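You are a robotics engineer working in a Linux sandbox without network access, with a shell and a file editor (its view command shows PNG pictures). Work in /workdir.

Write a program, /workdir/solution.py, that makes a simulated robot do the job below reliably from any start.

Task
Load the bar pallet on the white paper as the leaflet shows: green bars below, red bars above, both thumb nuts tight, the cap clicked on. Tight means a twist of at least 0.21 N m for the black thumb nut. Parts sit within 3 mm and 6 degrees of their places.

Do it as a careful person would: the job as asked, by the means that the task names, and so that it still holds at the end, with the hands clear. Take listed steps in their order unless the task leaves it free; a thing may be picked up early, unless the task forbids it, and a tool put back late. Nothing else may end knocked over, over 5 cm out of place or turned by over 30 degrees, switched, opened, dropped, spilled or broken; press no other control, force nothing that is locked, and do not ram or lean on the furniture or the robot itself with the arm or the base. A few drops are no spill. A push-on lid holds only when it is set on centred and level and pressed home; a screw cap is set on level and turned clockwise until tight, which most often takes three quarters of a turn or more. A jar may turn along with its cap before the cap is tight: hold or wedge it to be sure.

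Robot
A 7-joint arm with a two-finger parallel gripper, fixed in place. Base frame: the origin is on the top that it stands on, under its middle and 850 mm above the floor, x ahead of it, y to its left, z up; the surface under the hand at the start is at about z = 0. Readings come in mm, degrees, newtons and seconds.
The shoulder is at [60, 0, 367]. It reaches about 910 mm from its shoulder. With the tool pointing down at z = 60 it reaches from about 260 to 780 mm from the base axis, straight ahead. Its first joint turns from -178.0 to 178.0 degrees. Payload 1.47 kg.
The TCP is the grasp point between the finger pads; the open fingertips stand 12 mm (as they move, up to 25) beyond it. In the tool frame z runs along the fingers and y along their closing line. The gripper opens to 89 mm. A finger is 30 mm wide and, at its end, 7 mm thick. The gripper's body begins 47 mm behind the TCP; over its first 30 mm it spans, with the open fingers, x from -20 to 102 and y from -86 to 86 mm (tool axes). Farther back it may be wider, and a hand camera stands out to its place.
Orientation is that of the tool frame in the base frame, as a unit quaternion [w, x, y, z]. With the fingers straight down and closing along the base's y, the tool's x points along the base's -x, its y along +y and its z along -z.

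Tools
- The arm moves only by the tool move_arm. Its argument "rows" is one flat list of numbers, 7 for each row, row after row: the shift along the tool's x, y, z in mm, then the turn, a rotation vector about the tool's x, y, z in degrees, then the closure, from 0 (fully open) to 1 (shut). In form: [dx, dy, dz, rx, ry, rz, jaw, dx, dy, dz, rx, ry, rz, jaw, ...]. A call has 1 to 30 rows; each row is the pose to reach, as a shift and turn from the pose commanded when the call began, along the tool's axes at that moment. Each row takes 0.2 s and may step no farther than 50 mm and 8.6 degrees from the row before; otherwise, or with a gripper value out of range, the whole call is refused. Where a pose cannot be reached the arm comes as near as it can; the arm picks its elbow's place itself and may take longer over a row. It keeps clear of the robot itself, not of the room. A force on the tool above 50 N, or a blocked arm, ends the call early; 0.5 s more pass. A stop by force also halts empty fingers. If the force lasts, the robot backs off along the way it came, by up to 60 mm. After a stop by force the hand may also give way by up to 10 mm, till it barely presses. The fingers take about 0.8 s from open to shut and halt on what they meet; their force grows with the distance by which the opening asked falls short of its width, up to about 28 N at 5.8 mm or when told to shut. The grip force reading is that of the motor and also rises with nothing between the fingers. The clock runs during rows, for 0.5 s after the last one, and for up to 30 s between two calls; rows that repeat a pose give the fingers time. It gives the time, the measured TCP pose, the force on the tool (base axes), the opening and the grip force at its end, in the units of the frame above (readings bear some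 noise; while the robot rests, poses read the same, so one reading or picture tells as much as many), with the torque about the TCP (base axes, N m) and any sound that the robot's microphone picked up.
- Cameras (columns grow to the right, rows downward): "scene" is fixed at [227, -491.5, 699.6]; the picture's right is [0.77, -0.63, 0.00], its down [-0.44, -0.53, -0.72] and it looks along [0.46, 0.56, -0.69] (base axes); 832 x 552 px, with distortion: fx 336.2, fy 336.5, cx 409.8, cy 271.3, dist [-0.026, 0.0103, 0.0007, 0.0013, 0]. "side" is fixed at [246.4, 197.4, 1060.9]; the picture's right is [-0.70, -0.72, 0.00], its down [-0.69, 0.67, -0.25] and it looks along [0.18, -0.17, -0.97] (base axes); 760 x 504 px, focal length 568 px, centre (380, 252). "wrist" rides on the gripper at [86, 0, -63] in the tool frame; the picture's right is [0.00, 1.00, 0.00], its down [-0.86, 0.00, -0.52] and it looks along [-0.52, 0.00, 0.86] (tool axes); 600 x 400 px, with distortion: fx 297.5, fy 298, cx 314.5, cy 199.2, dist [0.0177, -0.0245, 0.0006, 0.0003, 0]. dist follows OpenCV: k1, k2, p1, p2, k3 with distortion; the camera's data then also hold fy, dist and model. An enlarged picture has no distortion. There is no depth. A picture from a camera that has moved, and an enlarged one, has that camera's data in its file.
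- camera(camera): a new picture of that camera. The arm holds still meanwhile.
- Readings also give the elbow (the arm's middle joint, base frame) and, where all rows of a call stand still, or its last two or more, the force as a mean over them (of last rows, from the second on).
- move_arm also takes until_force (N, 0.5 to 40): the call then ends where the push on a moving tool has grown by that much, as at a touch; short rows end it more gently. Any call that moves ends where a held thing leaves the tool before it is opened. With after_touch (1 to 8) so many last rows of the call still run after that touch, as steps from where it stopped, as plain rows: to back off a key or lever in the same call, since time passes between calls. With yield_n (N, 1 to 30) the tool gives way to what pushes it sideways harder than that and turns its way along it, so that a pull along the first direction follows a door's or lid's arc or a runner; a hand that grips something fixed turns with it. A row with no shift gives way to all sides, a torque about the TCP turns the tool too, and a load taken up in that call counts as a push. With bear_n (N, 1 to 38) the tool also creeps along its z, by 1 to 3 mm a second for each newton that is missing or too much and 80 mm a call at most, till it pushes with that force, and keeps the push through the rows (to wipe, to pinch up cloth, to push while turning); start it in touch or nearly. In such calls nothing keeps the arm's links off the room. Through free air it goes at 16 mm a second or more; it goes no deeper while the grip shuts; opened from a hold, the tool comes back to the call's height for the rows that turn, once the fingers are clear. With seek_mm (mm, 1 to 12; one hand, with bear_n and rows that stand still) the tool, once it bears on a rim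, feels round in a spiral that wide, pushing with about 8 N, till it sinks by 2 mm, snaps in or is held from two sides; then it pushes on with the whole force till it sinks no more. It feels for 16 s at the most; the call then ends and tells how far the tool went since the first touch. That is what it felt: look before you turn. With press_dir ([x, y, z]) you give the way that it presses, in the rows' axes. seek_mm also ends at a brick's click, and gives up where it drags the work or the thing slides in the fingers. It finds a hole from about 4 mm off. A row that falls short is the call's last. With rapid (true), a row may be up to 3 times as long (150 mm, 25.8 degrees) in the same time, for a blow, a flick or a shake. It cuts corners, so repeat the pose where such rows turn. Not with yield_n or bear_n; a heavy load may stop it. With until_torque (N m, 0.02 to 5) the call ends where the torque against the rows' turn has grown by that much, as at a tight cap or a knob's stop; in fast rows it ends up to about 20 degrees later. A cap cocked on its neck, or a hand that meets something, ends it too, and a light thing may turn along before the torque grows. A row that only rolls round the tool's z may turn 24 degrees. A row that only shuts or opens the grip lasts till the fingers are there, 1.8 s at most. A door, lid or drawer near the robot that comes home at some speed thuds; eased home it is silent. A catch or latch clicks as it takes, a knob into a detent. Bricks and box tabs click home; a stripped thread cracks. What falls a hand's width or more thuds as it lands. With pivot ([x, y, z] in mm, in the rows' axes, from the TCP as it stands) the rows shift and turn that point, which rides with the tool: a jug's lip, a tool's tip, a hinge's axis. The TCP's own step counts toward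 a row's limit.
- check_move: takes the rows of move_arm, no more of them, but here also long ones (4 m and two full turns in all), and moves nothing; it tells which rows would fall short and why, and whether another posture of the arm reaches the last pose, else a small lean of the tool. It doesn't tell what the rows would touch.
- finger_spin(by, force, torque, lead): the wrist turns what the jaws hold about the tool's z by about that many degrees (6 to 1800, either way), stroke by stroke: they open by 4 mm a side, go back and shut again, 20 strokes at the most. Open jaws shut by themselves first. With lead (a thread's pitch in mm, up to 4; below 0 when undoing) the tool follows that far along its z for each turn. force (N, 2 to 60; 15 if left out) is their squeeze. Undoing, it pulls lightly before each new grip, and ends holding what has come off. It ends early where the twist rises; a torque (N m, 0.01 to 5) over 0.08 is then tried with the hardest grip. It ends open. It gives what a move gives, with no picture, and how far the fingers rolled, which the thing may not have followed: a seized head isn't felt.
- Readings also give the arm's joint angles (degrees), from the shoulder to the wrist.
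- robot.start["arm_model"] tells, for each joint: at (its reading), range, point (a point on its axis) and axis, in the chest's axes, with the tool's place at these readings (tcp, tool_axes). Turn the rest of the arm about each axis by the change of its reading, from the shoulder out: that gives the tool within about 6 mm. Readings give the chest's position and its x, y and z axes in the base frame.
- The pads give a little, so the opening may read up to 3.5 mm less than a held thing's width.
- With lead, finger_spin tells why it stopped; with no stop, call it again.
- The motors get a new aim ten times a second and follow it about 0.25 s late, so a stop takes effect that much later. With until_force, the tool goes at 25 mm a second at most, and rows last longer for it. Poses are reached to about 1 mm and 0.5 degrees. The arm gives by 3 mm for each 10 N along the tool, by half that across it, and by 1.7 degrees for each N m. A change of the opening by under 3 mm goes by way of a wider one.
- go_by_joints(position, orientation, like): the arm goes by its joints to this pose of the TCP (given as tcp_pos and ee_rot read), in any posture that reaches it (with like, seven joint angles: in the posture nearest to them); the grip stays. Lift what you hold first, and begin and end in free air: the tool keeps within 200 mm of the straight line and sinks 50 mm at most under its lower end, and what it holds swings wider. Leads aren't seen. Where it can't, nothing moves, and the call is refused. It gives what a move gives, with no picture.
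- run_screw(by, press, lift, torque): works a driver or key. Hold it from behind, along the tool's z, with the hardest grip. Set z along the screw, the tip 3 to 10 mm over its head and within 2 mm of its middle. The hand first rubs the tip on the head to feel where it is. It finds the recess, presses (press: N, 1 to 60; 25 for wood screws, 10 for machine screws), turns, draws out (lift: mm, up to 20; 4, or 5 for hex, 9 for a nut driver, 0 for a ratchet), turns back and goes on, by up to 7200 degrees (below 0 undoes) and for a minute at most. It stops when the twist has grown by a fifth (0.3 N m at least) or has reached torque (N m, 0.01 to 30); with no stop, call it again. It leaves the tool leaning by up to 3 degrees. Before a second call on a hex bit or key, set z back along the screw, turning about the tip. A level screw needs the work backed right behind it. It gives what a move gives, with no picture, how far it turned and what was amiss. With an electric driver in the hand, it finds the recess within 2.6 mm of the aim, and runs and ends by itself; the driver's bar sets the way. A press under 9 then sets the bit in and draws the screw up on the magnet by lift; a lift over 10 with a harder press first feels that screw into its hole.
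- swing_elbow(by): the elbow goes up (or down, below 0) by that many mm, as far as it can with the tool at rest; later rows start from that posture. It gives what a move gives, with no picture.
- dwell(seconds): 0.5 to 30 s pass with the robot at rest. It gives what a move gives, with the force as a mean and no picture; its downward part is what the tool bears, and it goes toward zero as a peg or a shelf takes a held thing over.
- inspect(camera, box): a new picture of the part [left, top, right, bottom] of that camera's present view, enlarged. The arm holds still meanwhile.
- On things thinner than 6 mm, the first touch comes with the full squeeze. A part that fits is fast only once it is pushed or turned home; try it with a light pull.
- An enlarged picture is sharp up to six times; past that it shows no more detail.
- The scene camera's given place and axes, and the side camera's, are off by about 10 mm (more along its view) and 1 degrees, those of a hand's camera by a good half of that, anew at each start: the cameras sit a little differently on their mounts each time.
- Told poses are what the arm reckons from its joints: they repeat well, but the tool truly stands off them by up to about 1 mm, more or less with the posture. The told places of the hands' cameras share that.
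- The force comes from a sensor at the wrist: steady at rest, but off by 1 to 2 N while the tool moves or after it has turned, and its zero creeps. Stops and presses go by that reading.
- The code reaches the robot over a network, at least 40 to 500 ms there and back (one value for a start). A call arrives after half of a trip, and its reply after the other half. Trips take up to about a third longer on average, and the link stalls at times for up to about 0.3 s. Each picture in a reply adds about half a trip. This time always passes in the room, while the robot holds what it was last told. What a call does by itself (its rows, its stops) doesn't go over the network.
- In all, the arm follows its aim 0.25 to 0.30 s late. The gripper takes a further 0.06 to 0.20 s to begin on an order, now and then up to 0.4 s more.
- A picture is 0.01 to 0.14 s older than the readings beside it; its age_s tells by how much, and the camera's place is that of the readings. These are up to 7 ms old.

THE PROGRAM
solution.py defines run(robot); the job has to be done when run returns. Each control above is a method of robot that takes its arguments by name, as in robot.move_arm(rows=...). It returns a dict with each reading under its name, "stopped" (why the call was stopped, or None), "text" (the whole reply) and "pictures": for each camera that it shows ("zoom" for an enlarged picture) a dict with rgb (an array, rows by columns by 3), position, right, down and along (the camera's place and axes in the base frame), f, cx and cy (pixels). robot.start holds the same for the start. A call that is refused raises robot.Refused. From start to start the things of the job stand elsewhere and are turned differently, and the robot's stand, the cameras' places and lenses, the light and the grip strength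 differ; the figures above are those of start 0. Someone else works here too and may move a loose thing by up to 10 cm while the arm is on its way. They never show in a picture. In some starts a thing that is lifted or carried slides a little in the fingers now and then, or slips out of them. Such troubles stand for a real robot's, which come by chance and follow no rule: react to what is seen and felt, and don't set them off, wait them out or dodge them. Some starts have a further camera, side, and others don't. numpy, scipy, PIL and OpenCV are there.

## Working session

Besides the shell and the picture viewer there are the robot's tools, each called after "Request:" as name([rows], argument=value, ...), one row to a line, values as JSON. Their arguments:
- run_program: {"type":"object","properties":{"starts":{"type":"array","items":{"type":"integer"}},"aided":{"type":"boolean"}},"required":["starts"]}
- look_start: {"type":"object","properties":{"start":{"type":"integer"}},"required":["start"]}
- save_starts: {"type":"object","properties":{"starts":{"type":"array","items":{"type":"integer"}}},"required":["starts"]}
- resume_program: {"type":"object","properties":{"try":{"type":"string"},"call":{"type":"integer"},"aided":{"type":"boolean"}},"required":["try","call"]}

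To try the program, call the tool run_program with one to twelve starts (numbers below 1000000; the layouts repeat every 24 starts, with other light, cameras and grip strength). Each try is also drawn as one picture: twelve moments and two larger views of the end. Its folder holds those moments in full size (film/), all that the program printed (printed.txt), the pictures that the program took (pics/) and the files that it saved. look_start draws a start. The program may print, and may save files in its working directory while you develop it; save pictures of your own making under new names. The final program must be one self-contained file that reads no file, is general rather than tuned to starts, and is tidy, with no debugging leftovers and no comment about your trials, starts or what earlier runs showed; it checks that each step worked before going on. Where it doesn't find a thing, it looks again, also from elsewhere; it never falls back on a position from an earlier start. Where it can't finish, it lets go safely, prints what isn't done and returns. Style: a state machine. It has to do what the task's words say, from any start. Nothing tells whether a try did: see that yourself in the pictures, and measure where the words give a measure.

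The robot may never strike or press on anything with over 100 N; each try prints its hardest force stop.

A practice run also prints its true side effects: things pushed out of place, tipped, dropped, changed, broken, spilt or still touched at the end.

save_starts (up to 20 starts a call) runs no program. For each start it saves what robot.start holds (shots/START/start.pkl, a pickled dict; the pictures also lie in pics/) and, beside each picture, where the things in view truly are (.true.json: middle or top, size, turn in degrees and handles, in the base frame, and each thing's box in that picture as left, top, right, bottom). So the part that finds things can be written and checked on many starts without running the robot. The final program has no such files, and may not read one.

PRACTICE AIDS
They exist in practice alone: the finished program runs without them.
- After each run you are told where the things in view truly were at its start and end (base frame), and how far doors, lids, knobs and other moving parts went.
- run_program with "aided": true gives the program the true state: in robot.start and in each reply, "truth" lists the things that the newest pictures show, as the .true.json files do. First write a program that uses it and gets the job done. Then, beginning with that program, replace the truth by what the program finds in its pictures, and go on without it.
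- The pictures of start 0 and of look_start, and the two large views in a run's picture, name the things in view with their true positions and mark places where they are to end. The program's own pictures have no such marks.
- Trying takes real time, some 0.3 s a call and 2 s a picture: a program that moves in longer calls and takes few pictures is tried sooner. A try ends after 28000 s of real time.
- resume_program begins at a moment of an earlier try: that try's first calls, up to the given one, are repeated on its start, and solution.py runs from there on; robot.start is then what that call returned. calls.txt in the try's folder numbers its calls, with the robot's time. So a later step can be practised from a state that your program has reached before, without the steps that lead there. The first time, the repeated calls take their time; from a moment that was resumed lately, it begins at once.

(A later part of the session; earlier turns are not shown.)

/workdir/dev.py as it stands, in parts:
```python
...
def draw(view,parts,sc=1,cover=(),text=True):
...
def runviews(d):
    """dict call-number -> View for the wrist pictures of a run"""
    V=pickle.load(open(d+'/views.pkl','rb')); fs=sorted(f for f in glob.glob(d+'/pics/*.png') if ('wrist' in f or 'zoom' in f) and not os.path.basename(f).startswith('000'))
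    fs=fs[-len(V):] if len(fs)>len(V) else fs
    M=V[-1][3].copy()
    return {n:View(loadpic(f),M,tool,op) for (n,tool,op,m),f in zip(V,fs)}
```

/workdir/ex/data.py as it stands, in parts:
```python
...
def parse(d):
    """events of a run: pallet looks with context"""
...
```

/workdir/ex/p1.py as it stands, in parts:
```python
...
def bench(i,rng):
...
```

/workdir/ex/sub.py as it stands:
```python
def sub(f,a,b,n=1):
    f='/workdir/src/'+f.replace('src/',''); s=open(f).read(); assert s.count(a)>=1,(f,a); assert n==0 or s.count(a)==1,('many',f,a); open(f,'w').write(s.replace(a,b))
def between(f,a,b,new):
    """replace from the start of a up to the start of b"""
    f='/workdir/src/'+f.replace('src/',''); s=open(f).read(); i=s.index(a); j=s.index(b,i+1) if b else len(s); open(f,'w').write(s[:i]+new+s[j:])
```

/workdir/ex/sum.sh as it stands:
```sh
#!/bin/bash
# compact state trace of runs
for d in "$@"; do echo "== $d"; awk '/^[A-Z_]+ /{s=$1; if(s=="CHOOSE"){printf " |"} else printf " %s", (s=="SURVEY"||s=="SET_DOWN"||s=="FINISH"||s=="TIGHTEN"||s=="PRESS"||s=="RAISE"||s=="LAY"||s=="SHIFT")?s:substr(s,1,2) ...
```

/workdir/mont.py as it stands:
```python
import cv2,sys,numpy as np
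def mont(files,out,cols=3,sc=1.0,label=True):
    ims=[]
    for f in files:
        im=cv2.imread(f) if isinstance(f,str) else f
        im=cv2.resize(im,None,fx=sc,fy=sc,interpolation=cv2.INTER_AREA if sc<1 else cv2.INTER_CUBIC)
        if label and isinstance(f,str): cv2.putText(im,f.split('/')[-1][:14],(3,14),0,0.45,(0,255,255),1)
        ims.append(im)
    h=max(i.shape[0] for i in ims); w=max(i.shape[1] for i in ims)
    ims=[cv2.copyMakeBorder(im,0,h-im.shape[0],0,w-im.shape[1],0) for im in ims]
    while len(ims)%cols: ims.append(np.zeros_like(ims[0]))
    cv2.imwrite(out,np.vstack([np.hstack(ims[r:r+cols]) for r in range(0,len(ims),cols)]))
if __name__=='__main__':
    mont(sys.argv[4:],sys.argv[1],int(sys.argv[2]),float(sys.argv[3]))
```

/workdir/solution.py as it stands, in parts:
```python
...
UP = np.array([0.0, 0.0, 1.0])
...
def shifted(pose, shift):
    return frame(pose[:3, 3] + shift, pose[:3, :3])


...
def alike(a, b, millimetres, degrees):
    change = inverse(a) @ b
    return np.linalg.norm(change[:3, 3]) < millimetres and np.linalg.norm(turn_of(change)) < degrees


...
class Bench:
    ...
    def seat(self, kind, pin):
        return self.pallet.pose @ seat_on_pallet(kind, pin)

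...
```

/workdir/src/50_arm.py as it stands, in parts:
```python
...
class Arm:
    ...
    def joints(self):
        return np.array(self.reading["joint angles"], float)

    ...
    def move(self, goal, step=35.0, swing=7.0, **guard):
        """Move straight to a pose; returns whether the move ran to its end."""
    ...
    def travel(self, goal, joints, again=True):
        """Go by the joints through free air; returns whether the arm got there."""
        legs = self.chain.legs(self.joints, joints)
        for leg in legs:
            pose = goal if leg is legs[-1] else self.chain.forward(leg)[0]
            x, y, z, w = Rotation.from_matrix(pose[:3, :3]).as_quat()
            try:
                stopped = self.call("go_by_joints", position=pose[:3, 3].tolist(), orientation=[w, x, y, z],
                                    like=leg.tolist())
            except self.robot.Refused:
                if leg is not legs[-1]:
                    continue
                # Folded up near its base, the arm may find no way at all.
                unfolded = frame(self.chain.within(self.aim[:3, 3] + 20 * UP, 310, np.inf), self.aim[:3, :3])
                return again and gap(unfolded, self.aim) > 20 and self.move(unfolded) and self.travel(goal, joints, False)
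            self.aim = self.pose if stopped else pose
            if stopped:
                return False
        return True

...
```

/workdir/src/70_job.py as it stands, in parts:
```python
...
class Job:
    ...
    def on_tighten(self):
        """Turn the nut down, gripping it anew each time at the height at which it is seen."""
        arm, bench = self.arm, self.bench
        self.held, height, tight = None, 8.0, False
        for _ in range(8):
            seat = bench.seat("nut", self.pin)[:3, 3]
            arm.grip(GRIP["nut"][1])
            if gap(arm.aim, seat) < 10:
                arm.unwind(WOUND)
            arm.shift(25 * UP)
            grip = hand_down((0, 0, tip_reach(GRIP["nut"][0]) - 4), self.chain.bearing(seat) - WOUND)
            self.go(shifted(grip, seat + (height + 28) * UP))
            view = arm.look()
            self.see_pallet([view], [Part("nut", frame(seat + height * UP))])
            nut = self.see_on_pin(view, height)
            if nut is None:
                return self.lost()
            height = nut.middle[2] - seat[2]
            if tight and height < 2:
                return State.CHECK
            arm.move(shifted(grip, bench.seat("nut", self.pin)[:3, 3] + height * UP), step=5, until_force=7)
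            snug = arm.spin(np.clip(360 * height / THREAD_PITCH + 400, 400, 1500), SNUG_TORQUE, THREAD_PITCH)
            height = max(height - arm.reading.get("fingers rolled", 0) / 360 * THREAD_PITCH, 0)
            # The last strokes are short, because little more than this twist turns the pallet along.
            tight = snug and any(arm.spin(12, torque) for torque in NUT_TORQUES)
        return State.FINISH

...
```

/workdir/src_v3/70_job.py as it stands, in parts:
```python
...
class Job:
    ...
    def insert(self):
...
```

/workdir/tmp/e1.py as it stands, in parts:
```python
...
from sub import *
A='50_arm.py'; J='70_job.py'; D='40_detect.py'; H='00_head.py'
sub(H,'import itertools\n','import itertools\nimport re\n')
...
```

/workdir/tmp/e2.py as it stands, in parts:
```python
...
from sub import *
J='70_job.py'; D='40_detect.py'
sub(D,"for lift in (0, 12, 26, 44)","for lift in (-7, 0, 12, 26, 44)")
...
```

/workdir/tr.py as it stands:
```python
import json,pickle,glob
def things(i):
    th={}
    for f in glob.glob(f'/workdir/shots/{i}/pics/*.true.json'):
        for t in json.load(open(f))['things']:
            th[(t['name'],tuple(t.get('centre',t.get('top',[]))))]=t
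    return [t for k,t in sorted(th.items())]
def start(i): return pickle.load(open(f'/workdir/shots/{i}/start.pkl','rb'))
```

```bash
cd /workdir; ex/sum.sh runs/022* | cut -c1-520; grep -n -B8 -A4 "passed its limit" runs/022_start55/log.txt | cut -c1-190; ls runs/022_start58/film
```

```text
== runs/022_start51
 SURVEY |g AP PI AL AL IN CH(0.0) |g .(-0.2) |g AP PI AL SET_DOWN |g .(0.4) |g AP PI AL SET_DOWN |g .(1.3) |g AP PI AL SET_DOWN |g ~(-1.8) |d .(0.9) |r .(-0.4) |r .(-0.5) |r .(-0.7) |r .(-0.6) | SURVEY |r ~(-0.8) |s .(0.3) |n AP PI AL IN TIGHTEN(8.9)(4.3)(-0.1) CH(-0.1) |n AP PI AL IN TIGHTEN(8.8)(4.2)(-0.3) CH(-0.5) | SURVEY |c AP PI AL IN~ PRESS CH(1.1) | FINISH
== runs/022_start55
 SURVEY |g .(-0.9) |g .(-1.3) |g AP PI AL SET_DOWN |g .(0.0) |g AP PI AL IN!50N SURVEY |g AP PI AL SET_DOWN |g AP PI AL IN~~ AL IN CH(-0.2) |d .(0.1) |r .(-0.5) |r AP PI AL AL IN CH(-0.6) |r .(-0.7) |r AP PI AL AL IN CH(-1.0) |r AP PI AL IN~~ AL IN CH(-0.5) |s .(-0.2) |n AP PI AL IN TIGHTEN(8.7)(3.9)(0.5) CH(0.8) |n AP PI AL IN~ TIGHTEN(9.1)(4.1)(-0.2) CH(0.0) |c AP PI AL IN PRESS CH(1.8) | FINISH
== runs/022_start56
 SURVEY SURVEY | RAISE LAY SURVEY |g .(-0.7) |g .(-0.3) |g .(-0.9) |g ~(-1.2) |g .(-0.6) |d .(1.3) |r .(-0.4) |r .(-0.5) |r ~(-0.6) |r .(-0.8) |r .(-0.9) |s AP |s AP PI AL SET_DOWN |s .(0.4) |n AP PI AL IN TIGHTEN(8.9)(4.2)(0.2) CH(0.1) |n AP PI AL IN~ TIGHTEN(9.1)(4.8)(0.1)(0.4) CH(0.3) |c AP PI AL IN PRESS CH(1.9) | FINISH
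== runs/022_start58
 SURVEY |g .(-0.7) |g .(-0.9) |g .(-0.8) |g .(-1.0) |g .(0.8) |d .(0.8) |r ~(-1.2) |r AP PI AL SURVEY |r .(-0.9) |r .(-0.9) |r AP PI AP |r .(-0.8) |r .(-0.1) |s .(0.1) |n AP PI AL IN TIGHTEN(9.0)(4.1)(-0.3) CH(-0.2) |n AP PI AL IN TIGHTEN(9.3)(4.3)(0.1) CH(-0.3) |c AP PI AL IN PRESS CH(1.5) | FINISH
== runs/022_start60
 SURVEY | RAISE LAY SURVEY | RAISE LAY SURVEY | SHIFT SURVEY |g .(-0.3) |g AP PI AL SURVEY |g .(-1.2) |g .(-0.9) |g .(-0.1) |g .(-1.5) |d .(0.5) |r .(-0.6) |r .(-0.4) |r AP PI AL IN~~ CH(-0.1) |r .(-0.8) |r .(-1.3) |s .(0.4) |n AP PI AL IN TIGHTEN(8.7)(3.8)(-0.8) CH(-0.6) |n AP PI AP PI AP PI AL IN TIGHTEN(8.7)(4.0)(-0.6) CH(-0.9) | SURVEY |c AP PI AL SET_DOWN |c AP PI AL IN PRESS CH(1.2) | FINISH
== runs/022_start61
 SURVEY |g .(-0.8) |g .(0.3) |g .(0.0) |g AP PI AL SET_DOWN |g ~(-1.7) |g AP PI AL SET_DOWN |g .(0.1) |d .(0.3) |r .(-0.6) |r AP PI AL IN~~ AL IN~~ CH(-1.1) |r .(-0.6) |r .(-0.8) |r .(-1.0) |s .(0.3) |n AP PI AL IN TIGHTEN(8.7)(4.0)(-0.1) CH(-0.6) |n AP PI AL IN TIGHTEN(8.8)(3.8)(-0.3) CH(-0.5) |c AP PI AL IN PRESS CH(1.5) | FINISH
== runs/022_start62
 SURVEY | SHIFT SURVEY |g .(-0.1) |g .(0.0) |g AP PI AL SET_DOWN |g .(-0.3) |g AP PI AL SET_DOWN |g AP PI AP |g AP PI AL SET_DOWN |g .(-0.9) |g AP PI AL SET_DOWN |g .(-0.6) |d .(0.0) |r .(-0.6) |r .(-0.4) |r .(-0.5) |r .(-0.5) |r AP PI AL IN~~ AL IN CH(-0.1) |s .(-0.1) |n AP PI AL IN TIGHTEN(8.5)(3.9)(-0.3) CH(-0.2) |n AP PI AL IN TIGHTEN(9.4)(6.5)(4.1)(0.2)!R!R(-0.2) CH(-0.1) |c AP PI AL IN PRESS CH(1.5) | FINISH
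== runs/022_start63
 SURVEY |g .(0.1) |g .(-0.5) |g .(-0.5) |g AP PI AL SET_DOWN |g ~(-0.9) |g AP PI AL SET_DOWN |g ~(-0.5) |d .(0.3) |r .(-0.1) |r .(-0.4) |r ~(-0.7) |r .(-0.4) |r AP PI AL AL IN~~ AL IN CH(-0.7) |s .(0.0) |n AP PI AL IN TIGHTEN(8.6)(3.8)(-0.4) CH(-0.6) |n AP PI AL IN TIGHTEN(8.9)(4.2)(0.1)(-0.4) CH(-0.2) |c AP PI AL SET_DOWN |c AP PI AL IN PRESS CH(1.1) | FINISH
== runs/022_start64
 SURVEY |r AP PI SET_DOWN | RAISE LAY SURVEY | SHIFT SURVEY |g .(0.4) |g .(-1.9) |g .(-0.3) |g .(-0.4) |g ~(-0.8) |d .(0.7) |r .(-0.2) |r .(-0.6) |r AP PI AL IN~~ AL IN~ CH(0.5) |r .(0.6) |r .(-0.6) |s .(0.5) |n AP PI AL IN~ TIGHTEN(8.6)(4.3)(-0.9) CH(-1.1) |n AP PI AL IN~ TIGHTEN(9.4)(4.4)(0.6)(-0.1) CH(-0.3) |c AP PI AL IN PRESS CH(1.7) | FINISH
== runs/022_start65
 SURVEY |g .(-0.8) |g AP PI AP |g .(-0.0) |g .(-1.0) |g AP PI AL SET_DOWN |g .(-0.6) |g AP PI AL SET_DOWN |g .(-0.5) |d .(0.5) |r .(-0.7) |r AP PI AL IN~~ AL IN~ CH(-1.0) |r .(-1.5) |r .(-0.7) |r AP PI AL SET_DOWN |r .(-0.5) |s .(-0.0) |n AP PI AL IN TIGHTEN(8.8)(3.7)(-0.1) CH(0.0) |n AP PI AL SET_DOWN |n AP PI AL IN TIGHTEN(9.0)(4.3)(-0.1) CH(0.1) |c AP PI AL IN PRESS CH(1.4) | FINISH
== runs/022_start66
 SURVEY |g AP PI AL SURVEY |g .(-1.0) |g .(-0.2) |g .(-0.2) |g AP PI AL SET_DOWN |g AP PI AL AL SURVEY |g AP PI AL IN~ AL IN~ CH(0.3) |g ~(-0.2) |d .(1.0) |r .(-0.6) |r .(-0.6) |r .(-0.7) |r .(-0.1) |r ~(0.1) |s AP PI AL IN~~~ CH(0.7) |n AP PI AL IN TIGHTEN(8.6)(3.9)(-0.8) CH(-0.5) |n AP PI AL IN TIGHTEN(9.0)(4.9)(-0.0) CH(-0.1) |c AP PI AL IN PRESS CH(0.6) | FINISH
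== runs/022_start67
 SURVEY |g AP PI AL AL IN CH(-0.5) |g .(-0.1) |g .(-0.5) |g .(1.1) |g AP PI AL SET_DOWN |g ~(-1.8) |d .(0.6) |r .(-0.4) |r .(-0.3) |r .(-0.9) |r .(-0.3) |r .(-0.1) |s .(-0.1) |n AP PI AL IN TIGHTEN(9.0)(4.2)(-0.1) CH(-0.4) |n AP PI AL IN TIGHTEN(8.9)(4.0)(0.5) CH(0.3) |c AP PI AL IN PRESS CH(1.5) | FINISH
173-   #127 230s go_by_ [198.5 435.  165.4] F [-0.2  0.1 -1.5] o 24.8  [ 68  14   2 128  11  41  61]  
174-   #128 230s move_a [198.5 433.9 146.2] F [ 0.5  0.1 -1.2] o 24.8    
175-   #130 camera {'camera': 'wrist'}
176-  held [24.1 -1.  22.5  0.   8.1 -0.1] 0.99
177-  pallet True [218.1 352.4  -0. ] y90.0 t0.1 0.81
178-  pin 4 goal [197.3 433.4  50.1] y-0.1 t8.0
179-INSERT green
180-   #131 233s move_a [197.  433.3 135.2] F [-0.2  0.1 -1.6] o 24.8    
181:   #132 237s move_a [197.5 432.5  66. ] F [-1.1 -2.5  3.3] o 10.0 {'until_force': 7}  STOP stopped in row 16: the force on the tool passed its limit at 50 N (the 
182-   #133 238s move_a [198.4 433.4  64.7] F [0.1 0.2 0.2] o 32.4    
183-   #134 240s move_a [197.6 432.6 163.8] F [ 0.2 -0.2  0.1] o 32.4    
184-SURVEY green
185-   #135 242s move_a [197.7 432.7 163.7] F [ 0.1 -0.2  0.1] o 88.8    
00_0s.png
01_27s.png
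02_74s.png
03_98s.png
04_149s.png
05_189s.png
06_262s.png
07_329s.png
08_455s.png
09_566s.png
10_929s.png
11_986s.png
```

```bash
cd /workdir; cat > ex/v15.py <<'E'
import sys; sys.path.insert(0,'/workdir'); sys.path.insert(0,'/workdir/ex')
from t2 import *
ims=[]
def pic(run,tag,k,after=True):
    V=runviews('runs/'+run); log=open('runs/'+run+'/log.txt').read().split('\n')
    idx=[i for i,l in enumerate(log) if l.startswith(tag)][k]
    c=[int(l.split()[0][1:]) for l in log[idx:] if "camera {'camera': 'wrist'" in l][0]
    return draw(V[c],[])
ims=[pic('022_start58','CHECK red',-1),pic('022_start58','CHECK strap',0),pic('022_start66','CHECK green',-1),pic('022_start66','CHECK cap',0)]
mont(ims,'tmp/a.png',2,1.1)
E
python3 ex/v15.py; sed -n 150,172p runs/022_start55/log.txt | cut -c1-170; grep -n "passed its limit" runs/022_start55/log.txt | cut -c1-50; grep -n -A2 "^ *13[12]\b" runs/022_start55/calls.txt | cut -c1-300 | head
```

```text
   #110 197s move_a [232.7 392.8 120.3] F [-0.1 -0.1 -1.6] o 24.8    
   #111 200s move_a [232.5 392.6  54.8] F [-0.3 -0.1 -1.7] o 24.8 {'until_force': 7}   
   #112 202s move_a [232.7 392.9  48.5] F [-0.2 -0.2 -0.2] o 24.8 {'until_force': 7}  STOP stopped in row 6: touchw's line, as far along as the tool got 
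CHECK green
   #113 204s move_a [232.9 393.9  49. ] F [0.5 2.1 1. ] o 31.9    
   #114 206s move_a [232.8 392.5 165.4] F [ 0.2 -0.1  0. ] o 32.4    
   #116 camera {'camera': 'wrist'}
  pallet True [218.5 352.4  -0. ] y90.0 t0.1 0.89
  on pin 0.0 ((0.78), [0.2, -0.0])
CHOOSE green
  target green [213.8 111.5  16.4] y179.2 t0.2 0.7 tool [193.2 111.8  41.5] y-0.9 t7.9 cpu 2.8
APPROACH green
   #117 214s go_by_ [294.6 170.2 199.8] F [ 0.3 -0.2  0.1] o 32.4  [ 35 -23   1 163   1  40  29]  
   #118 215s go_by_ [210.4 111.5 164.7] F [0.2 0.3 0.2] o 32.4  [ 33 -38  -1 178   5  47  30]  
   #120 camera {'camera': 'wrist'}
  target green [213.9 111.2  16. ] y179.2 t0.0 0.79 tool [193.3 111.4  41.1] y-0.8 t8.0 cpu 1.6
PICK green
   #121 220s move_a [200.  110.8  82.9] F [ 0.  -0.1  0.4] o 38.4    
   #123 223s move_a [193.4 111.8  41.2] F [ 0.2 -0.1 -0.1] o 38.4 {'until_force': 7}   
   #124 224s move_a [193.2 111.5  41.6] F [ 0.   0.3 -0.2] o 24.8    
   #125 226s move_a [197.9 111.2  71.8] F [ 0.4  0.  -1.3] o 24.8    
   #126 227s move_a [210.5 110.6 164.3] F [ 0.3  0.  -1.6] o 24.8    
ALIGN green
181:   #132 237s move_a [197.5 432.5  66. ] F [-1.
131:131 233.3 s move_arm
132:132 237.2 s move_arm
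133-133 238.1 s move_arm
134-134 239.9 s move_arm
```

View /workdir/tmp/a.png

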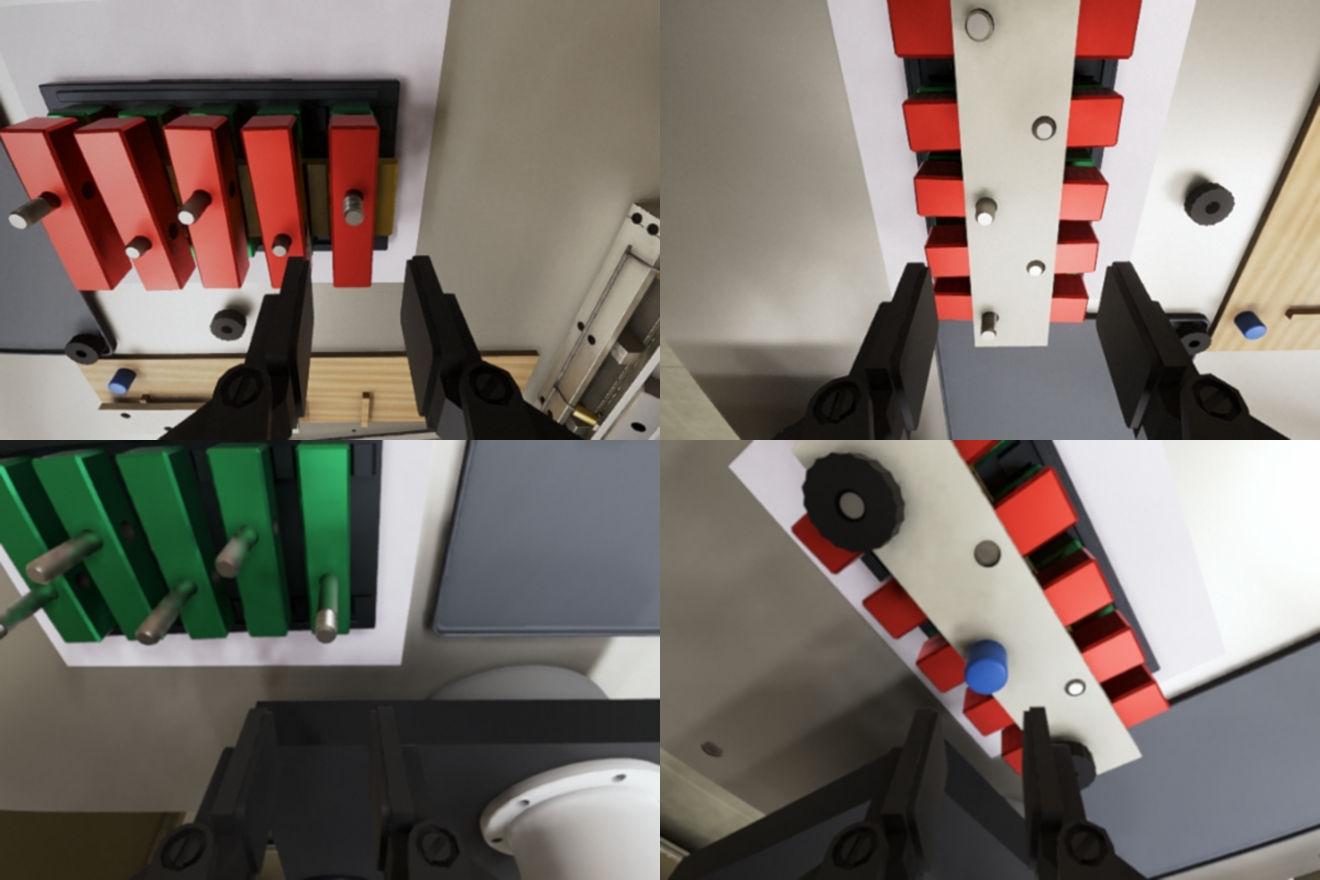

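```bash
cd /workdir; python3 - <<'E'
import sys,json,collections; sys.path.insert(0,'/workdir')
from tr import *
C=collections.Counter()
for i in range(24):
    for t in things(i):
        if 'anodised' in t['name']:
            C[(t.get('tilt'),tuple(t['size']))]+=1
print(C)
print([t for t in things(0) if 'anodised' in t['name']][0])
E
grep -n -B6 -A3 "^SURVEY red" runs/022_start58/log.txt | cut -c1-170 | head -30;  grep -n -B7 -A1 "^SURVEY green" runs/022_start66/log.txt | cut -c1-170 | head -30
```

```text
Counter({(0, (25.0, 105.0, 25.0)): 240})
{'name': 'green anodised bar', 'centre': [189.0, -238.0, 13.0], 'size': [25.0, 105.0, 25.0], 'yaw': 17.0, 'tilt': 0, 'foot_top_z': [0.0, 25.0], 'box': [280, 457, 332, 508]}
268-   #191 310s move_a [  93.8 -428.8   40. ] F [ 0.8 -0.3  2. ] o 24.8    
269-   #192 312s move_a [  94.2 -427.5   69.4] F [ 0.1 -0.1 -1.6] o 24.8    
270-   #193 313s move_a [  95.9 -427.7  165.7] F [ 0.1 -0.4 -0.1] o 0.0    
271-ALIGN red
272-   #194 314s move_a [  95.  -428.   165.6] F [ 0.  -0.3  0.1] o 32.0    
273-   #195 315s move_a [  94.9 -428.1  175. ] F [-0.2 -0.3  0.3] o 32.0    
274:SURVEY red
275-   #196 317s move_a [  94.9 -428.2  174.9] F [-0.1 -0.1  0.1] o 88.7    
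276-   #197 321s go_by_ [ 163.8 -339.9  380.1] F [-2.6 -1.5  3.6] o 88.7  [-69 -24  -3 132  -1  72 -89]  
277-   #199 camera {'camera': 'wrist'}
51-   #37 58s move_a [ 399.4 -246.4   39.3] F [0.  0.  0.2] o 37.4 {'until_force': 7}   
52-   #38 59s move_a [ 399.5 -246.4   39.3] F [ 0.2 -0.3  0. ] o 24.8    
53-   #39 60s move_a [ 399.5 -246.7   69.9] F [-0.1 -0.4 -0.2] o 25.2    
54-   #40 62s move_a [ 402.4 -248.7  107.3] F [ 1.4 -1.2  2.7] o 0.0   STOP stopped in row 3: the held thing left the tool; the commanded pose is  
55-ALIGN green
56-   #41 63s move_a [ 399.6 -246.7  104.3] F [-0.3 -0.1  0. ] o 32.0    
57-   #42 64s move_a [ 400.3 -246.7  162.6] F [-0.2 -0.2  0.1] o 32.0    
58:SURVEY green
59-   #43 65s move_a [ 400.4 -246.5  162.3] F [-0.3  0.1  0. ] o 88.6    
--
223-   #163 255s move_a [317.1 416.3 165.3] F [ 0.1  0.3 -1.9] o 24.8    
224-ALIGN green
225-   #164 256s go_by_ [203.5 333.7 166.6] F [ 0.  -0.1 -0.2] o 24.5  [ 59  -2   8 150   1  32  66]  
226-   #165 257s move_a [204.2 334.1 146.1] F [ 0.2 -0.3  0.3] o 0.0   STOP stopped in row 1: the held thing left the tool; the commanded pose is  
227-ALIGN green
228-   #166 258s move_a [204.2 334.1 146.1] F [-0.1 -0.1  0.1] o 32.0    
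229-   #167 259s move_a [203.9 333.7 165.8] F [ 0.2  0.1 -0.1] o 32.0    
230:SURVEY green
231-   #168 261s move_a [203.9 333.6 165.7] F [ 0.2  0.2 -0.2] o 88.6    
```

```bash
cd /workdir; f=runs/022_start60/log.txt; a=$(grep -n "^RAISE" $f | head -1 | cut -d: -f1); sed -n "$a,$((a+34))p" $f | grep -v camera | cut -c1-175; echo ...; a=$(grep -n "^PICK nut" $f | sed -n 2p | cut -d: -f1); sed -n "$((a-1)),$((a+30))p" $f | grep -v -e camera | cut -c1-150
```

```text
RAISE 
   #33 74s go_by_ [369.9 120.5 204.2] F [-0.8 -0.2  0.8] o 88.9  [ 20 -15   2 155   1  40  70]  
   #34 76s go_by_ [293.1 114.2 204.1] F [-1.1 -0.7  0.8] o 88.9  [ 29 -36   3 172  -9  40  70]  
   #37 80s move_a [293.4 114.3 204.2] F [-0.7 -0.6  1. ] o 59.8    
   #38 81s move_a [296.4 111.7 173.8] F [-0.9 -0.5  1.1] o 59.8    
   #39 84s move_a [304.8 107.4 114.5] F [ 0.3 -0.2  0.1] o 59.8 {'until_force': 6}   
   #40 86s move_a [306.  109.2 117.3] F [-0.7  1.1  6. ] o 33.2    
   #41 89s move_a [332.9 154.8 133.9] F [-0.9 -6.1  0.9] o 15.7    
   #42 92s move_a [334.1 158.3 230.3] F [  0.1  -0.1 -12.4] o 15.7    
LAY pallet
   #43 95s move_a [411.9 190.3 250.6] F [  0.1  -0.3 -12. ] o 15.7    
   #46 100s move_a [365.5 127.2 250.9] F [  0.2   0.4 -12.2] o 15.7    
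   #51 106s move_a [283.2 112.9 250.5] F [  0.5   0.1 -11.9] o 15.7    
   #55 114s move_a [335.  158.  154.4] F [  0.2   0.2 -12.2] o 15.7    
   #56 117s move_a [334.8 157.8 134.4] F [ -0.1   0.  -12.3] o 15.7 {'until_force': 6}  STOP stopped in row 9: touchw's line, as far along as the tool got 
   #57 118s move_a [335.  157.7 134.1] F [-0.9 -0.5  0.3] o 60.9    
   #58 121s move_a [304.1 107.4 114.4] F [0.2 0.1 0.1] o 60.5    
   #59 123s move_a [304.1 107.5 114.4] F [0.2 0.1 0.2] o 62.3    
   #60 124s move_a [303.5 107.3 164.2] F [ 0.   0.1 -0.4] o 62.3    
  berth [238.  185.8   0. ] y117.1 t0.0 pallet [325.6 129.4  75.5] y147.0 t57.0 cpu 4.0
SURVEY pallet
   #61 126s move_a [303.7 107.  164.4] F [0.1 0.2 0.1] o 88.9    
   #62 127s go_by_ [370.7 111.7 199.9] F [ 0.  -0.1  0.4] o 88.9  [ 19 -14   1 155   1  39  68]  
   #63 129s go_by_ [482.  -28.4 380.5] F [0.1 0.  0.1] o 88.9  [ -2 -10  -1 119   0  71   0]  
...
  target nut [321.8 251.3   7. ] y0.0 t0.9 0.95 tool [322.2 251.3  30.1] y20.6 t0.9 cpu 1.8
PICK nut
   #561 1111s move_a [323.2 251.3  71.8] F [-0.7 -0.9  0.8] o 45.1    
   #563 1114s move_a [323.3 253.2  34.6] F [-0.4  0.4  0.9] o 45.1 {'until_force': 7}  STOP stopped in row 9: touchw's line, as far along as the tool 
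   #564 1115s move_a [322.9 251.7  36.3] F [0.3 0.4 2.8] o 34.3    
   #565 1116s move_a [323.7 251.4  35.7] F [ 0.2 -0.1  0.7] o 34.3 {'until_force': 7}  STOP stopped in row 2: touchw's line, as far along as the tool 
   #566 1118s move_a [322.1 251.   35.3] F [ 0.  -0.3  0. ] o 45.1    
   #567 1120s move_a [323.9 251.8 166.2] F [-0.2 -0.1  0. ] o 45.1    
APPROACH nut
   #568 1121s go_by_ [324.2 251.8 165.2] F [-0.1 -0.2 -0.2] o 45.1  [ 42  -2   2 150   1  33  22]  
  target nut [321.8 251.3   7.3] y-0.0 t0.8 0.95 tool [322.1 251.5  30.4] y13.6 t0.8 cpu 2.0
PICK nut
   #572 1126s move_a [323.7 252.7 164.9] F [-0.2 -0.3 -0.1] o 45.1    
   #573 1128s move_a [322.6 251.9  72.3] F [-0.3  0.1  0.1] o 45.1    
   #575 1131s move_a [322.7 251.6  35. ] F [-0.3  0.2  0.8] o 45.1 {'until_force': 7}  STOP stopped in row 9: touchw's line, as far along as the tool 
   #576 1132s move_a [322.8 252.   35.7] F [0.1 0.2 1.7] o 34.3    
   #577 1134s move_a [322.  252.1  34.8] F [0.  0.1 0. ] o 34.3 {'until_force': 7}  STOP stopped in row 2: touchw's line, as far along as the tool got
   #578 1135s move_a [322.5 251.9  35.9] F [-0.6  0.8  1.3] o 45.1    
   #579 1137s move_a [323.  252.7 165. ] F [-0.2 -0.1  0. ] o 45.1    
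APPROACH nut
   #580 1138s go_by_ [323.4 252.9 165.1] F [-0.4 -0.1 -0.1] o 45.1  [ 41  -2   3 149   0  33  30]  
   #584 1144s go_by_ [324.3 253.1 164.8] F [ 0.   0.2 -0.1] o 45.1  [ 41  -1   3 149   0  33   1]  
  target nut [322.  251.3   7.4] y-0.0 t0.9 0.96 tool [322.3 251.5  30.4] y42.4 t0.9 cpu 1.9
PICK nut
   #585 1145s move_a [322.9 251.6  72.6] F [0.1 0.3 0.2] o 45.1    
   #587 1148s move_a [323.  251.4  30.4] F [0.  0.5 0.1] o 45.1 {'until_force': 7}   
   #588 1150s move_a [322.7 251.5  30.6] F [0.3 0.1 0.2] o 30.8    
   #589 1151s move_a [323.1 251.9  60.8] F [0.1 0.3 0.1] o 30.8    
```

```bash
cd /workdir; f=runs/022_start62/log.txt; a=$(grep -n "^TIGHTEN" $f | tail -1 | cut -d: -f1); sed -n "$a,$((a+75))p" $f | grep -E "finger|REFUSED|on pin|go_by|pallet" | cut -c1-230
```

```text
   #521 1036s go_by_ [280.7 -20.6 142.1] F [ 0.2  0.2 -0.1] o 45.1  [-18 -28  20 178  18  30 -92]  
  pallet True [351.9  22.7  -0.6] y40.6 t0.1 0.78
  on pin 9.4 ((0.94), [0.4, 0.0])
   #526 1109s finger [281.5 -20.6 112.3] F [-0.1 -0.2  0. ] o 46.7 {'by': 1500, 'torque': 0.2, 'force': 9, 'lead': 1.5} [ -7 -16   3 178   3  18 -43]  {'fingers rolled': 700.0, 'strokes': 8}
   #531 1115s go_by_ [280.5 -20.3 140.3] F [-0.2 -0.2 -0.1] o 44.8  [-18 -28  20 178  19  30 -92]  
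  pallet True [351.7  22.7  -0.6] y40.7 t0.1 0.76
  on pin 6.5 ((0.94), [0.3, 0.3])
   #536 1187s finger [280.5 -20.5 109.2] F [ 0.   0.2 -0.2] o 47.2 {'by': 1500, 'torque': 0.2, 'force': 9, 'lead': 1.5} [ -6 -15   2 178   0  16 -50]  {'fingers rolled': 690.0, 'strokes': 8}
   #541 1193s go_by_ [279.9 -20.3 137.5] F [0.  0.1 0.2] o 45.1  [-19 -27  21 178  19  29 -92]  
  pallet True [351.5  22.8  -0.6] y40.6 t0.1 0.8
  on pin 4.1 ((0.91), [0.3, 0.5])
   #546 1266s finger [277.1 -19.3 103.5] F [-0.2  0.  -0.2] o 47.5 {'by': 1385, 'torque': 0.2, 'force': 9, 'lead': 1.5} [ -5 -13   0 179   1  14 -50]  {'fingers rolled': 750.0, 'strokes': 8}
   #551 1273s go_by_ [280.1 -19.6 135. ] F [-0.1 -0.1  0.1] o 44.8  [-19 -26  22 178  21  28 -92]  
  pallet True [348.2  23.2  -0.6] y40.5 t0.1 0.83
  on pin 0.2 ((0.97), [0.1, 0.4])
   #556 1300s finger [277.2 -19.6 105.5] F [-0.1 -0.3  0.5] o 47.5 {'by': 440, 'torque': 0.2, 'force': 9, 'lead': 1.5} [  22  -16  -41  178  -37   17 -170] STOP the twist at the wrist rose to the torque asked for {'fingers rolled'
   #557 1306s finger [276.4 -19.1 106.2] F [-0.2 -0.1  0.4] o 47.5 {'by': 12, 'torque': 0.37} [  21  -16  -38  178  -35   17 -160]  {'fingers rolled': 12.0, 'strokes': 1}
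   #558 1319s finger [276.6 -18.9 106.2] F [-0.1  0.1  0.2] o 48.3 {'by': 12, 'torque': 0.35} [  19  -16  -36  178  -32   17 -148]  {'fingers rolled': 12.0, 'strokes': 2}
   #559 1332s finger [275.9 -18.2 106.3] F [0.  0.  0.3] o 46.7 {'by': 12, 'torque': 0.32} [  17  -16  -33  178  -32   17 -139] STOP the twist at the wrist rose to the torque asked for {'fingers rolled': 1.0, 'strokes': 2}
   # 563 go_by_joints REFUSED it found no way there; nothing moved
   # 564 go_by_joints REFUSED it found no way there; nothing moved
  pallet True [346.7  21.5  -0.6] y38.9 t0.1 0.8
  on pin -0.2 ((0.94), [0.7, 0.1])
   #569 1344s go_by_ [274.1 -19.  165.2] F [0.1 0.2 0.1] o 45.1  [ -19  -38   21  178   20   40 -103]  
  pallet True [347.2  21.8  -0.5] y38.8 t0.1 0.89
  on pin -0.1 ((0.98), [0.0, 0.3])
   #573 1349s go_by_ [349.6 -25.7 199.8] F [0.2 0.2 0.3] o 45.1  [  -4  -23   -1  162   -1   41 -102]  
   #574 1352s go_by_ [464.4  86.1 199.8] F [0.1 0.  0.2] o 45.1  [  6   1   6 139   0  40   5]  
   #575 1354s go_by_ [486.2 106.  164.8] F [-0.2  0.6  0. ] o 45.1  [ 14  10   0 135   0  36   5]  
```

```bash
cd /workdir; python3 - <<'E'
import sys; sys.path.insert(0,'/workdir/ex')
from sub import *
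A='50_arm.py'; J='70_job.py'
sub(A,'''                # Folded up near its base, the arm may find no way at all.
''','''                # Folded up near its base, the arm may find no way by its joints.
                if alike(self.aim, goal, 130, 30):
                    return self.move(goal)
''')
sub(J,'''            arm.move(shifted(grip, bench.seat("nut", self.pin)[:3, 3] + height * UP), step=5, until_force=7)
            snug =''','''            grip = shifted(grip, bench.seat("nut", self.pin)[:3, 3] + height * UP)
            if not (arm.move(shifted(grip, 28 * UP)) and arm.move(grip, step=5, until_force=7)
                    or alike(arm.pose, grip, 4, 3)):
                continue
            snug =''')
E
./build.sh final; python3 - <<'E'
import ast,re,collections
s=open('/workdir/solution.py').read(); t=ast.parse(s)
names=collections.Counter(re.findall(r'[A-Za-z_][A-Za-z_0-9]*',s))
defs=[]
for n in ast.walk(t):
    if isinstance(n,(ast.FunctionDef,ast.ClassDef)): defs.append(n.name)
    if isinstance(n,ast.Name) and isinstance(n.ctx,ast.Store): defs.append(n.id)
    if isinstance(n,ast.Attribute) and isinstance(n.ctx,ast.Store): defs.append(n.attr)
    if isinstance(n,ast.arg): defs.append(n.arg)
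print(sorted({d for d in defs if names[d]==1}))
# unused locals / args
for f in ast.walk(t):
    if isinstance(f,ast.FunctionDef):
        st={n.id for n in ast.walk(f) if isinstance(n,ast.Name) and isinstance(n.ctx,ast.Store)}|{a.arg for a in f.args.args}
        ld={n.id for n in ast.walk(f) if isinstance(n,ast.Name) and isinstance(n.ctx,ast.Load)}
        u=st-ld-{'_','self'}
        if u: print(f.name,u)
print([(i+1,len(l)) for i,l in enumerate(s.split('\n')) if len(l)>120])
print([l.strip() for l in s.split('\n') if '#' in l and not l.strip().startswith('# ---')])
E
```

```text
2081 solution.py
['CAMERA_IN_TOOL', 'on_align', 'on_approach', 'on_check', 'on_choose', 'on_finish', 'on_insert', 'on_lay', 'on_pick', 'on_press', 'on_raise', 'on_shift', 'on_survey', 'on_tighten']
grasps {'tip'}
[(695, 121), (713, 125), (783, 123), (844, 122), (988, 122), (1199, 126), (1436, 122), (1512, 121), (1583, 126), (1585, 121), (1601, 123), (1670, 121), (1673, 122)]
["# Every part has its origin in its middle and its holes along z. A bar's x points to its hole.", "# The pallet's origin is under its middle; pins 0, 2 and 4 stand on its +y side.", 'TRAY_HALF = 135.0  # the tray for the bars is square', 'TIPPED = frame((0, 0, 61), turn((-123, 0, 0)))  # how the pallet lies when it has fallen on to its pins', "# The leaflet's steps: part, height of its underside on the pallet, pins.", 'self.solids = solids    # (corners, the cue that is stronger inside the outline)', 'self.rims = rims        # (middle, outward normal, radius, cue)', 'self.creases = creases  # (both ends, the normals of both faces)', "# From close by a bar's bevels show as double lines and its ends gleam, so only its outline counts.", "# The robot's own plate and foot.", 'PROPPED = 1.2  # the tilt from which the pallet is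 taken to rest on something', '# A plate that leans shows its two inner holes off their places, both by the same step.', 'self.latched = False  # whether the cap was last heard to snap on rather than to pop off', '# Folded up near its base, the arm may find no way by its joints.', '# Per kind: width, opening to pick, opening to let go, and the height in the part at which the fingers aim.', "EDGE_DEPTH = 40.0  # how far the fingers reach over the pallet's edge", "LANDING = 35.0  # the pallet's tilt when its lower edge touches down", 'REGRIP_COST = 7.0  # of putting a part down to grip it anew', "WOUND = -80.0  # the last joint's angle from which a nut's strokes have room", "PIN_RADII = (218, 197, 218, 197, 218)  # the least distance from the base's axis at which each pin can be loaded", 'self.seated = []  # (kind, pin)', "self.berth = None  # where the pallet is to be put, if it isn't to be loaded where it is", 'self.home = None  # the place on the paper for a pallet that had tipped over', 'if part.kind not in ROUND and part.corners[:, 2].min() > 2.5:  # it lies on a tray or a board', '# A leaning finger takes the part with its lower corner.', "SURE = 0.55  # the share of a part's outline that has to lie on edges", 'SURVEY = enum.auto()    # look over the whole work area', "CHOOSE = enum.auto()    # choose the leaflet's next part and a grasp", 'RAISE = enum.auto()     # lift a pallet that has tipped over', 'LAY = enum.auto()       # and lay it down on the paper', 'SHIFT = enum.auto()     # move a pallet that stands too near the robot', 'APPROACH = enum.auto()  # look closely at the part', 'SET_DOWN = enum.auto()  # put it down for a better grip', 'ALIGN = enum.auto()     # bring its hole over the pin', 'CHECK = enum.auto()     # let go and see that it sits', 'self.way = None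  # by which the pallet was raised', "self.barred = []  # tool poses that didn't work", 'self.tries = collections.Counter()  # visits to each state since the last part was seated', '# Moving about', '# Looking', '# The states', '# The shoulder of a finger may have landed on a neighbour.', '# The last strokes are short, because little more than this twist turns the pallet along.']
```

```bash
cd /workdir; awk 'length>120{print FILENAME":"FNR": "$0}' src/*.py; grep -n "CAMERA_IN_TOOL" -r src ex/debug.py dev.py
```

```text
src/40_detect.py:190:     starts = [part.pose] + [shifted(level @ frame(rotation=turn(tilt)), sight * lift / sight[2]) for lift, tilt in tilts]
src/40_detect.py:208:         for pose in chart.matches("pallet", ramp(darkness(chart, 190), 0.5, 0.9), 0.5, np.arange(0, 360, 8), 12, TIPPED)[:2]:
src/40_detect.py:278:         cells = np.clip(((points[..., :2] - self.low) / CELL + 1.5).astype(int), 0, np.array(self.layers.shape[:0:-1]) - 1)
src/50_arm.py:40:                 stuck = ((joints <= self.limits[:, 0]) & (step < -1e-3)) | ((joints >= self.limits[:, 1]) & (step > 1e-3))
src/50_arm.py:184:                 return again and gap(unfolded, self.aim) > 20 and self.move(unfolded) and self.travel(goal, joints, False)
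src/60_plan.py:157:             bulk += [(x, y, 0) for x in (-113, 113) for y in range(-42, 43, 14)] + list(carry(landing, np.add(PINS, 20 * UP)))
src/60_plan.py:394:         tools[:, :3, 3] += (aside * np.sign(tools[:, 2, 0]))[:, None] * tools[:, :3, 0] + depth[:, None] * tools[:, :3, 2]
src/70_job.py:69:                     stop = hand_down((*free[:2], max(free[2], 200)), self.chain.bearing(free) - np.clip(roll, -160, 160))
src/70_job.py:140:             pallets = [fit_propped(fit_level("pallet", part.pose, views)) for part in distinct(seen) if part.kind == "pallet"]
src/70_job.py:142:             bench.pallet = max(pallets, key=lambda p: p.score, default=None) or find_tipped_pallet(views) or bench.pallet
src/70_job.py:158:                 if part.share < 0.85 if first.kind in PLATES else part.share < SURE and first.kind == bench.next_step()[0]:
src/70_job.py:227:             starts = [pose if pose[:3, 0] @ known[:3, 0] > 0 else half_turn(pose) for pose in guess(views[-1], "pallet")]
src/70_job.py:230:             starts += [known @ flat(x, 0, 0, yaw) @ frame((-x, 0, 0)) for x in (-82, 0, 82) for yaw in (-22, -11, 11, 22)]
src/20_parts.py:123:CAMERA_IN_TOOL = np.array([86.0, 0.0, -63.0])
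```

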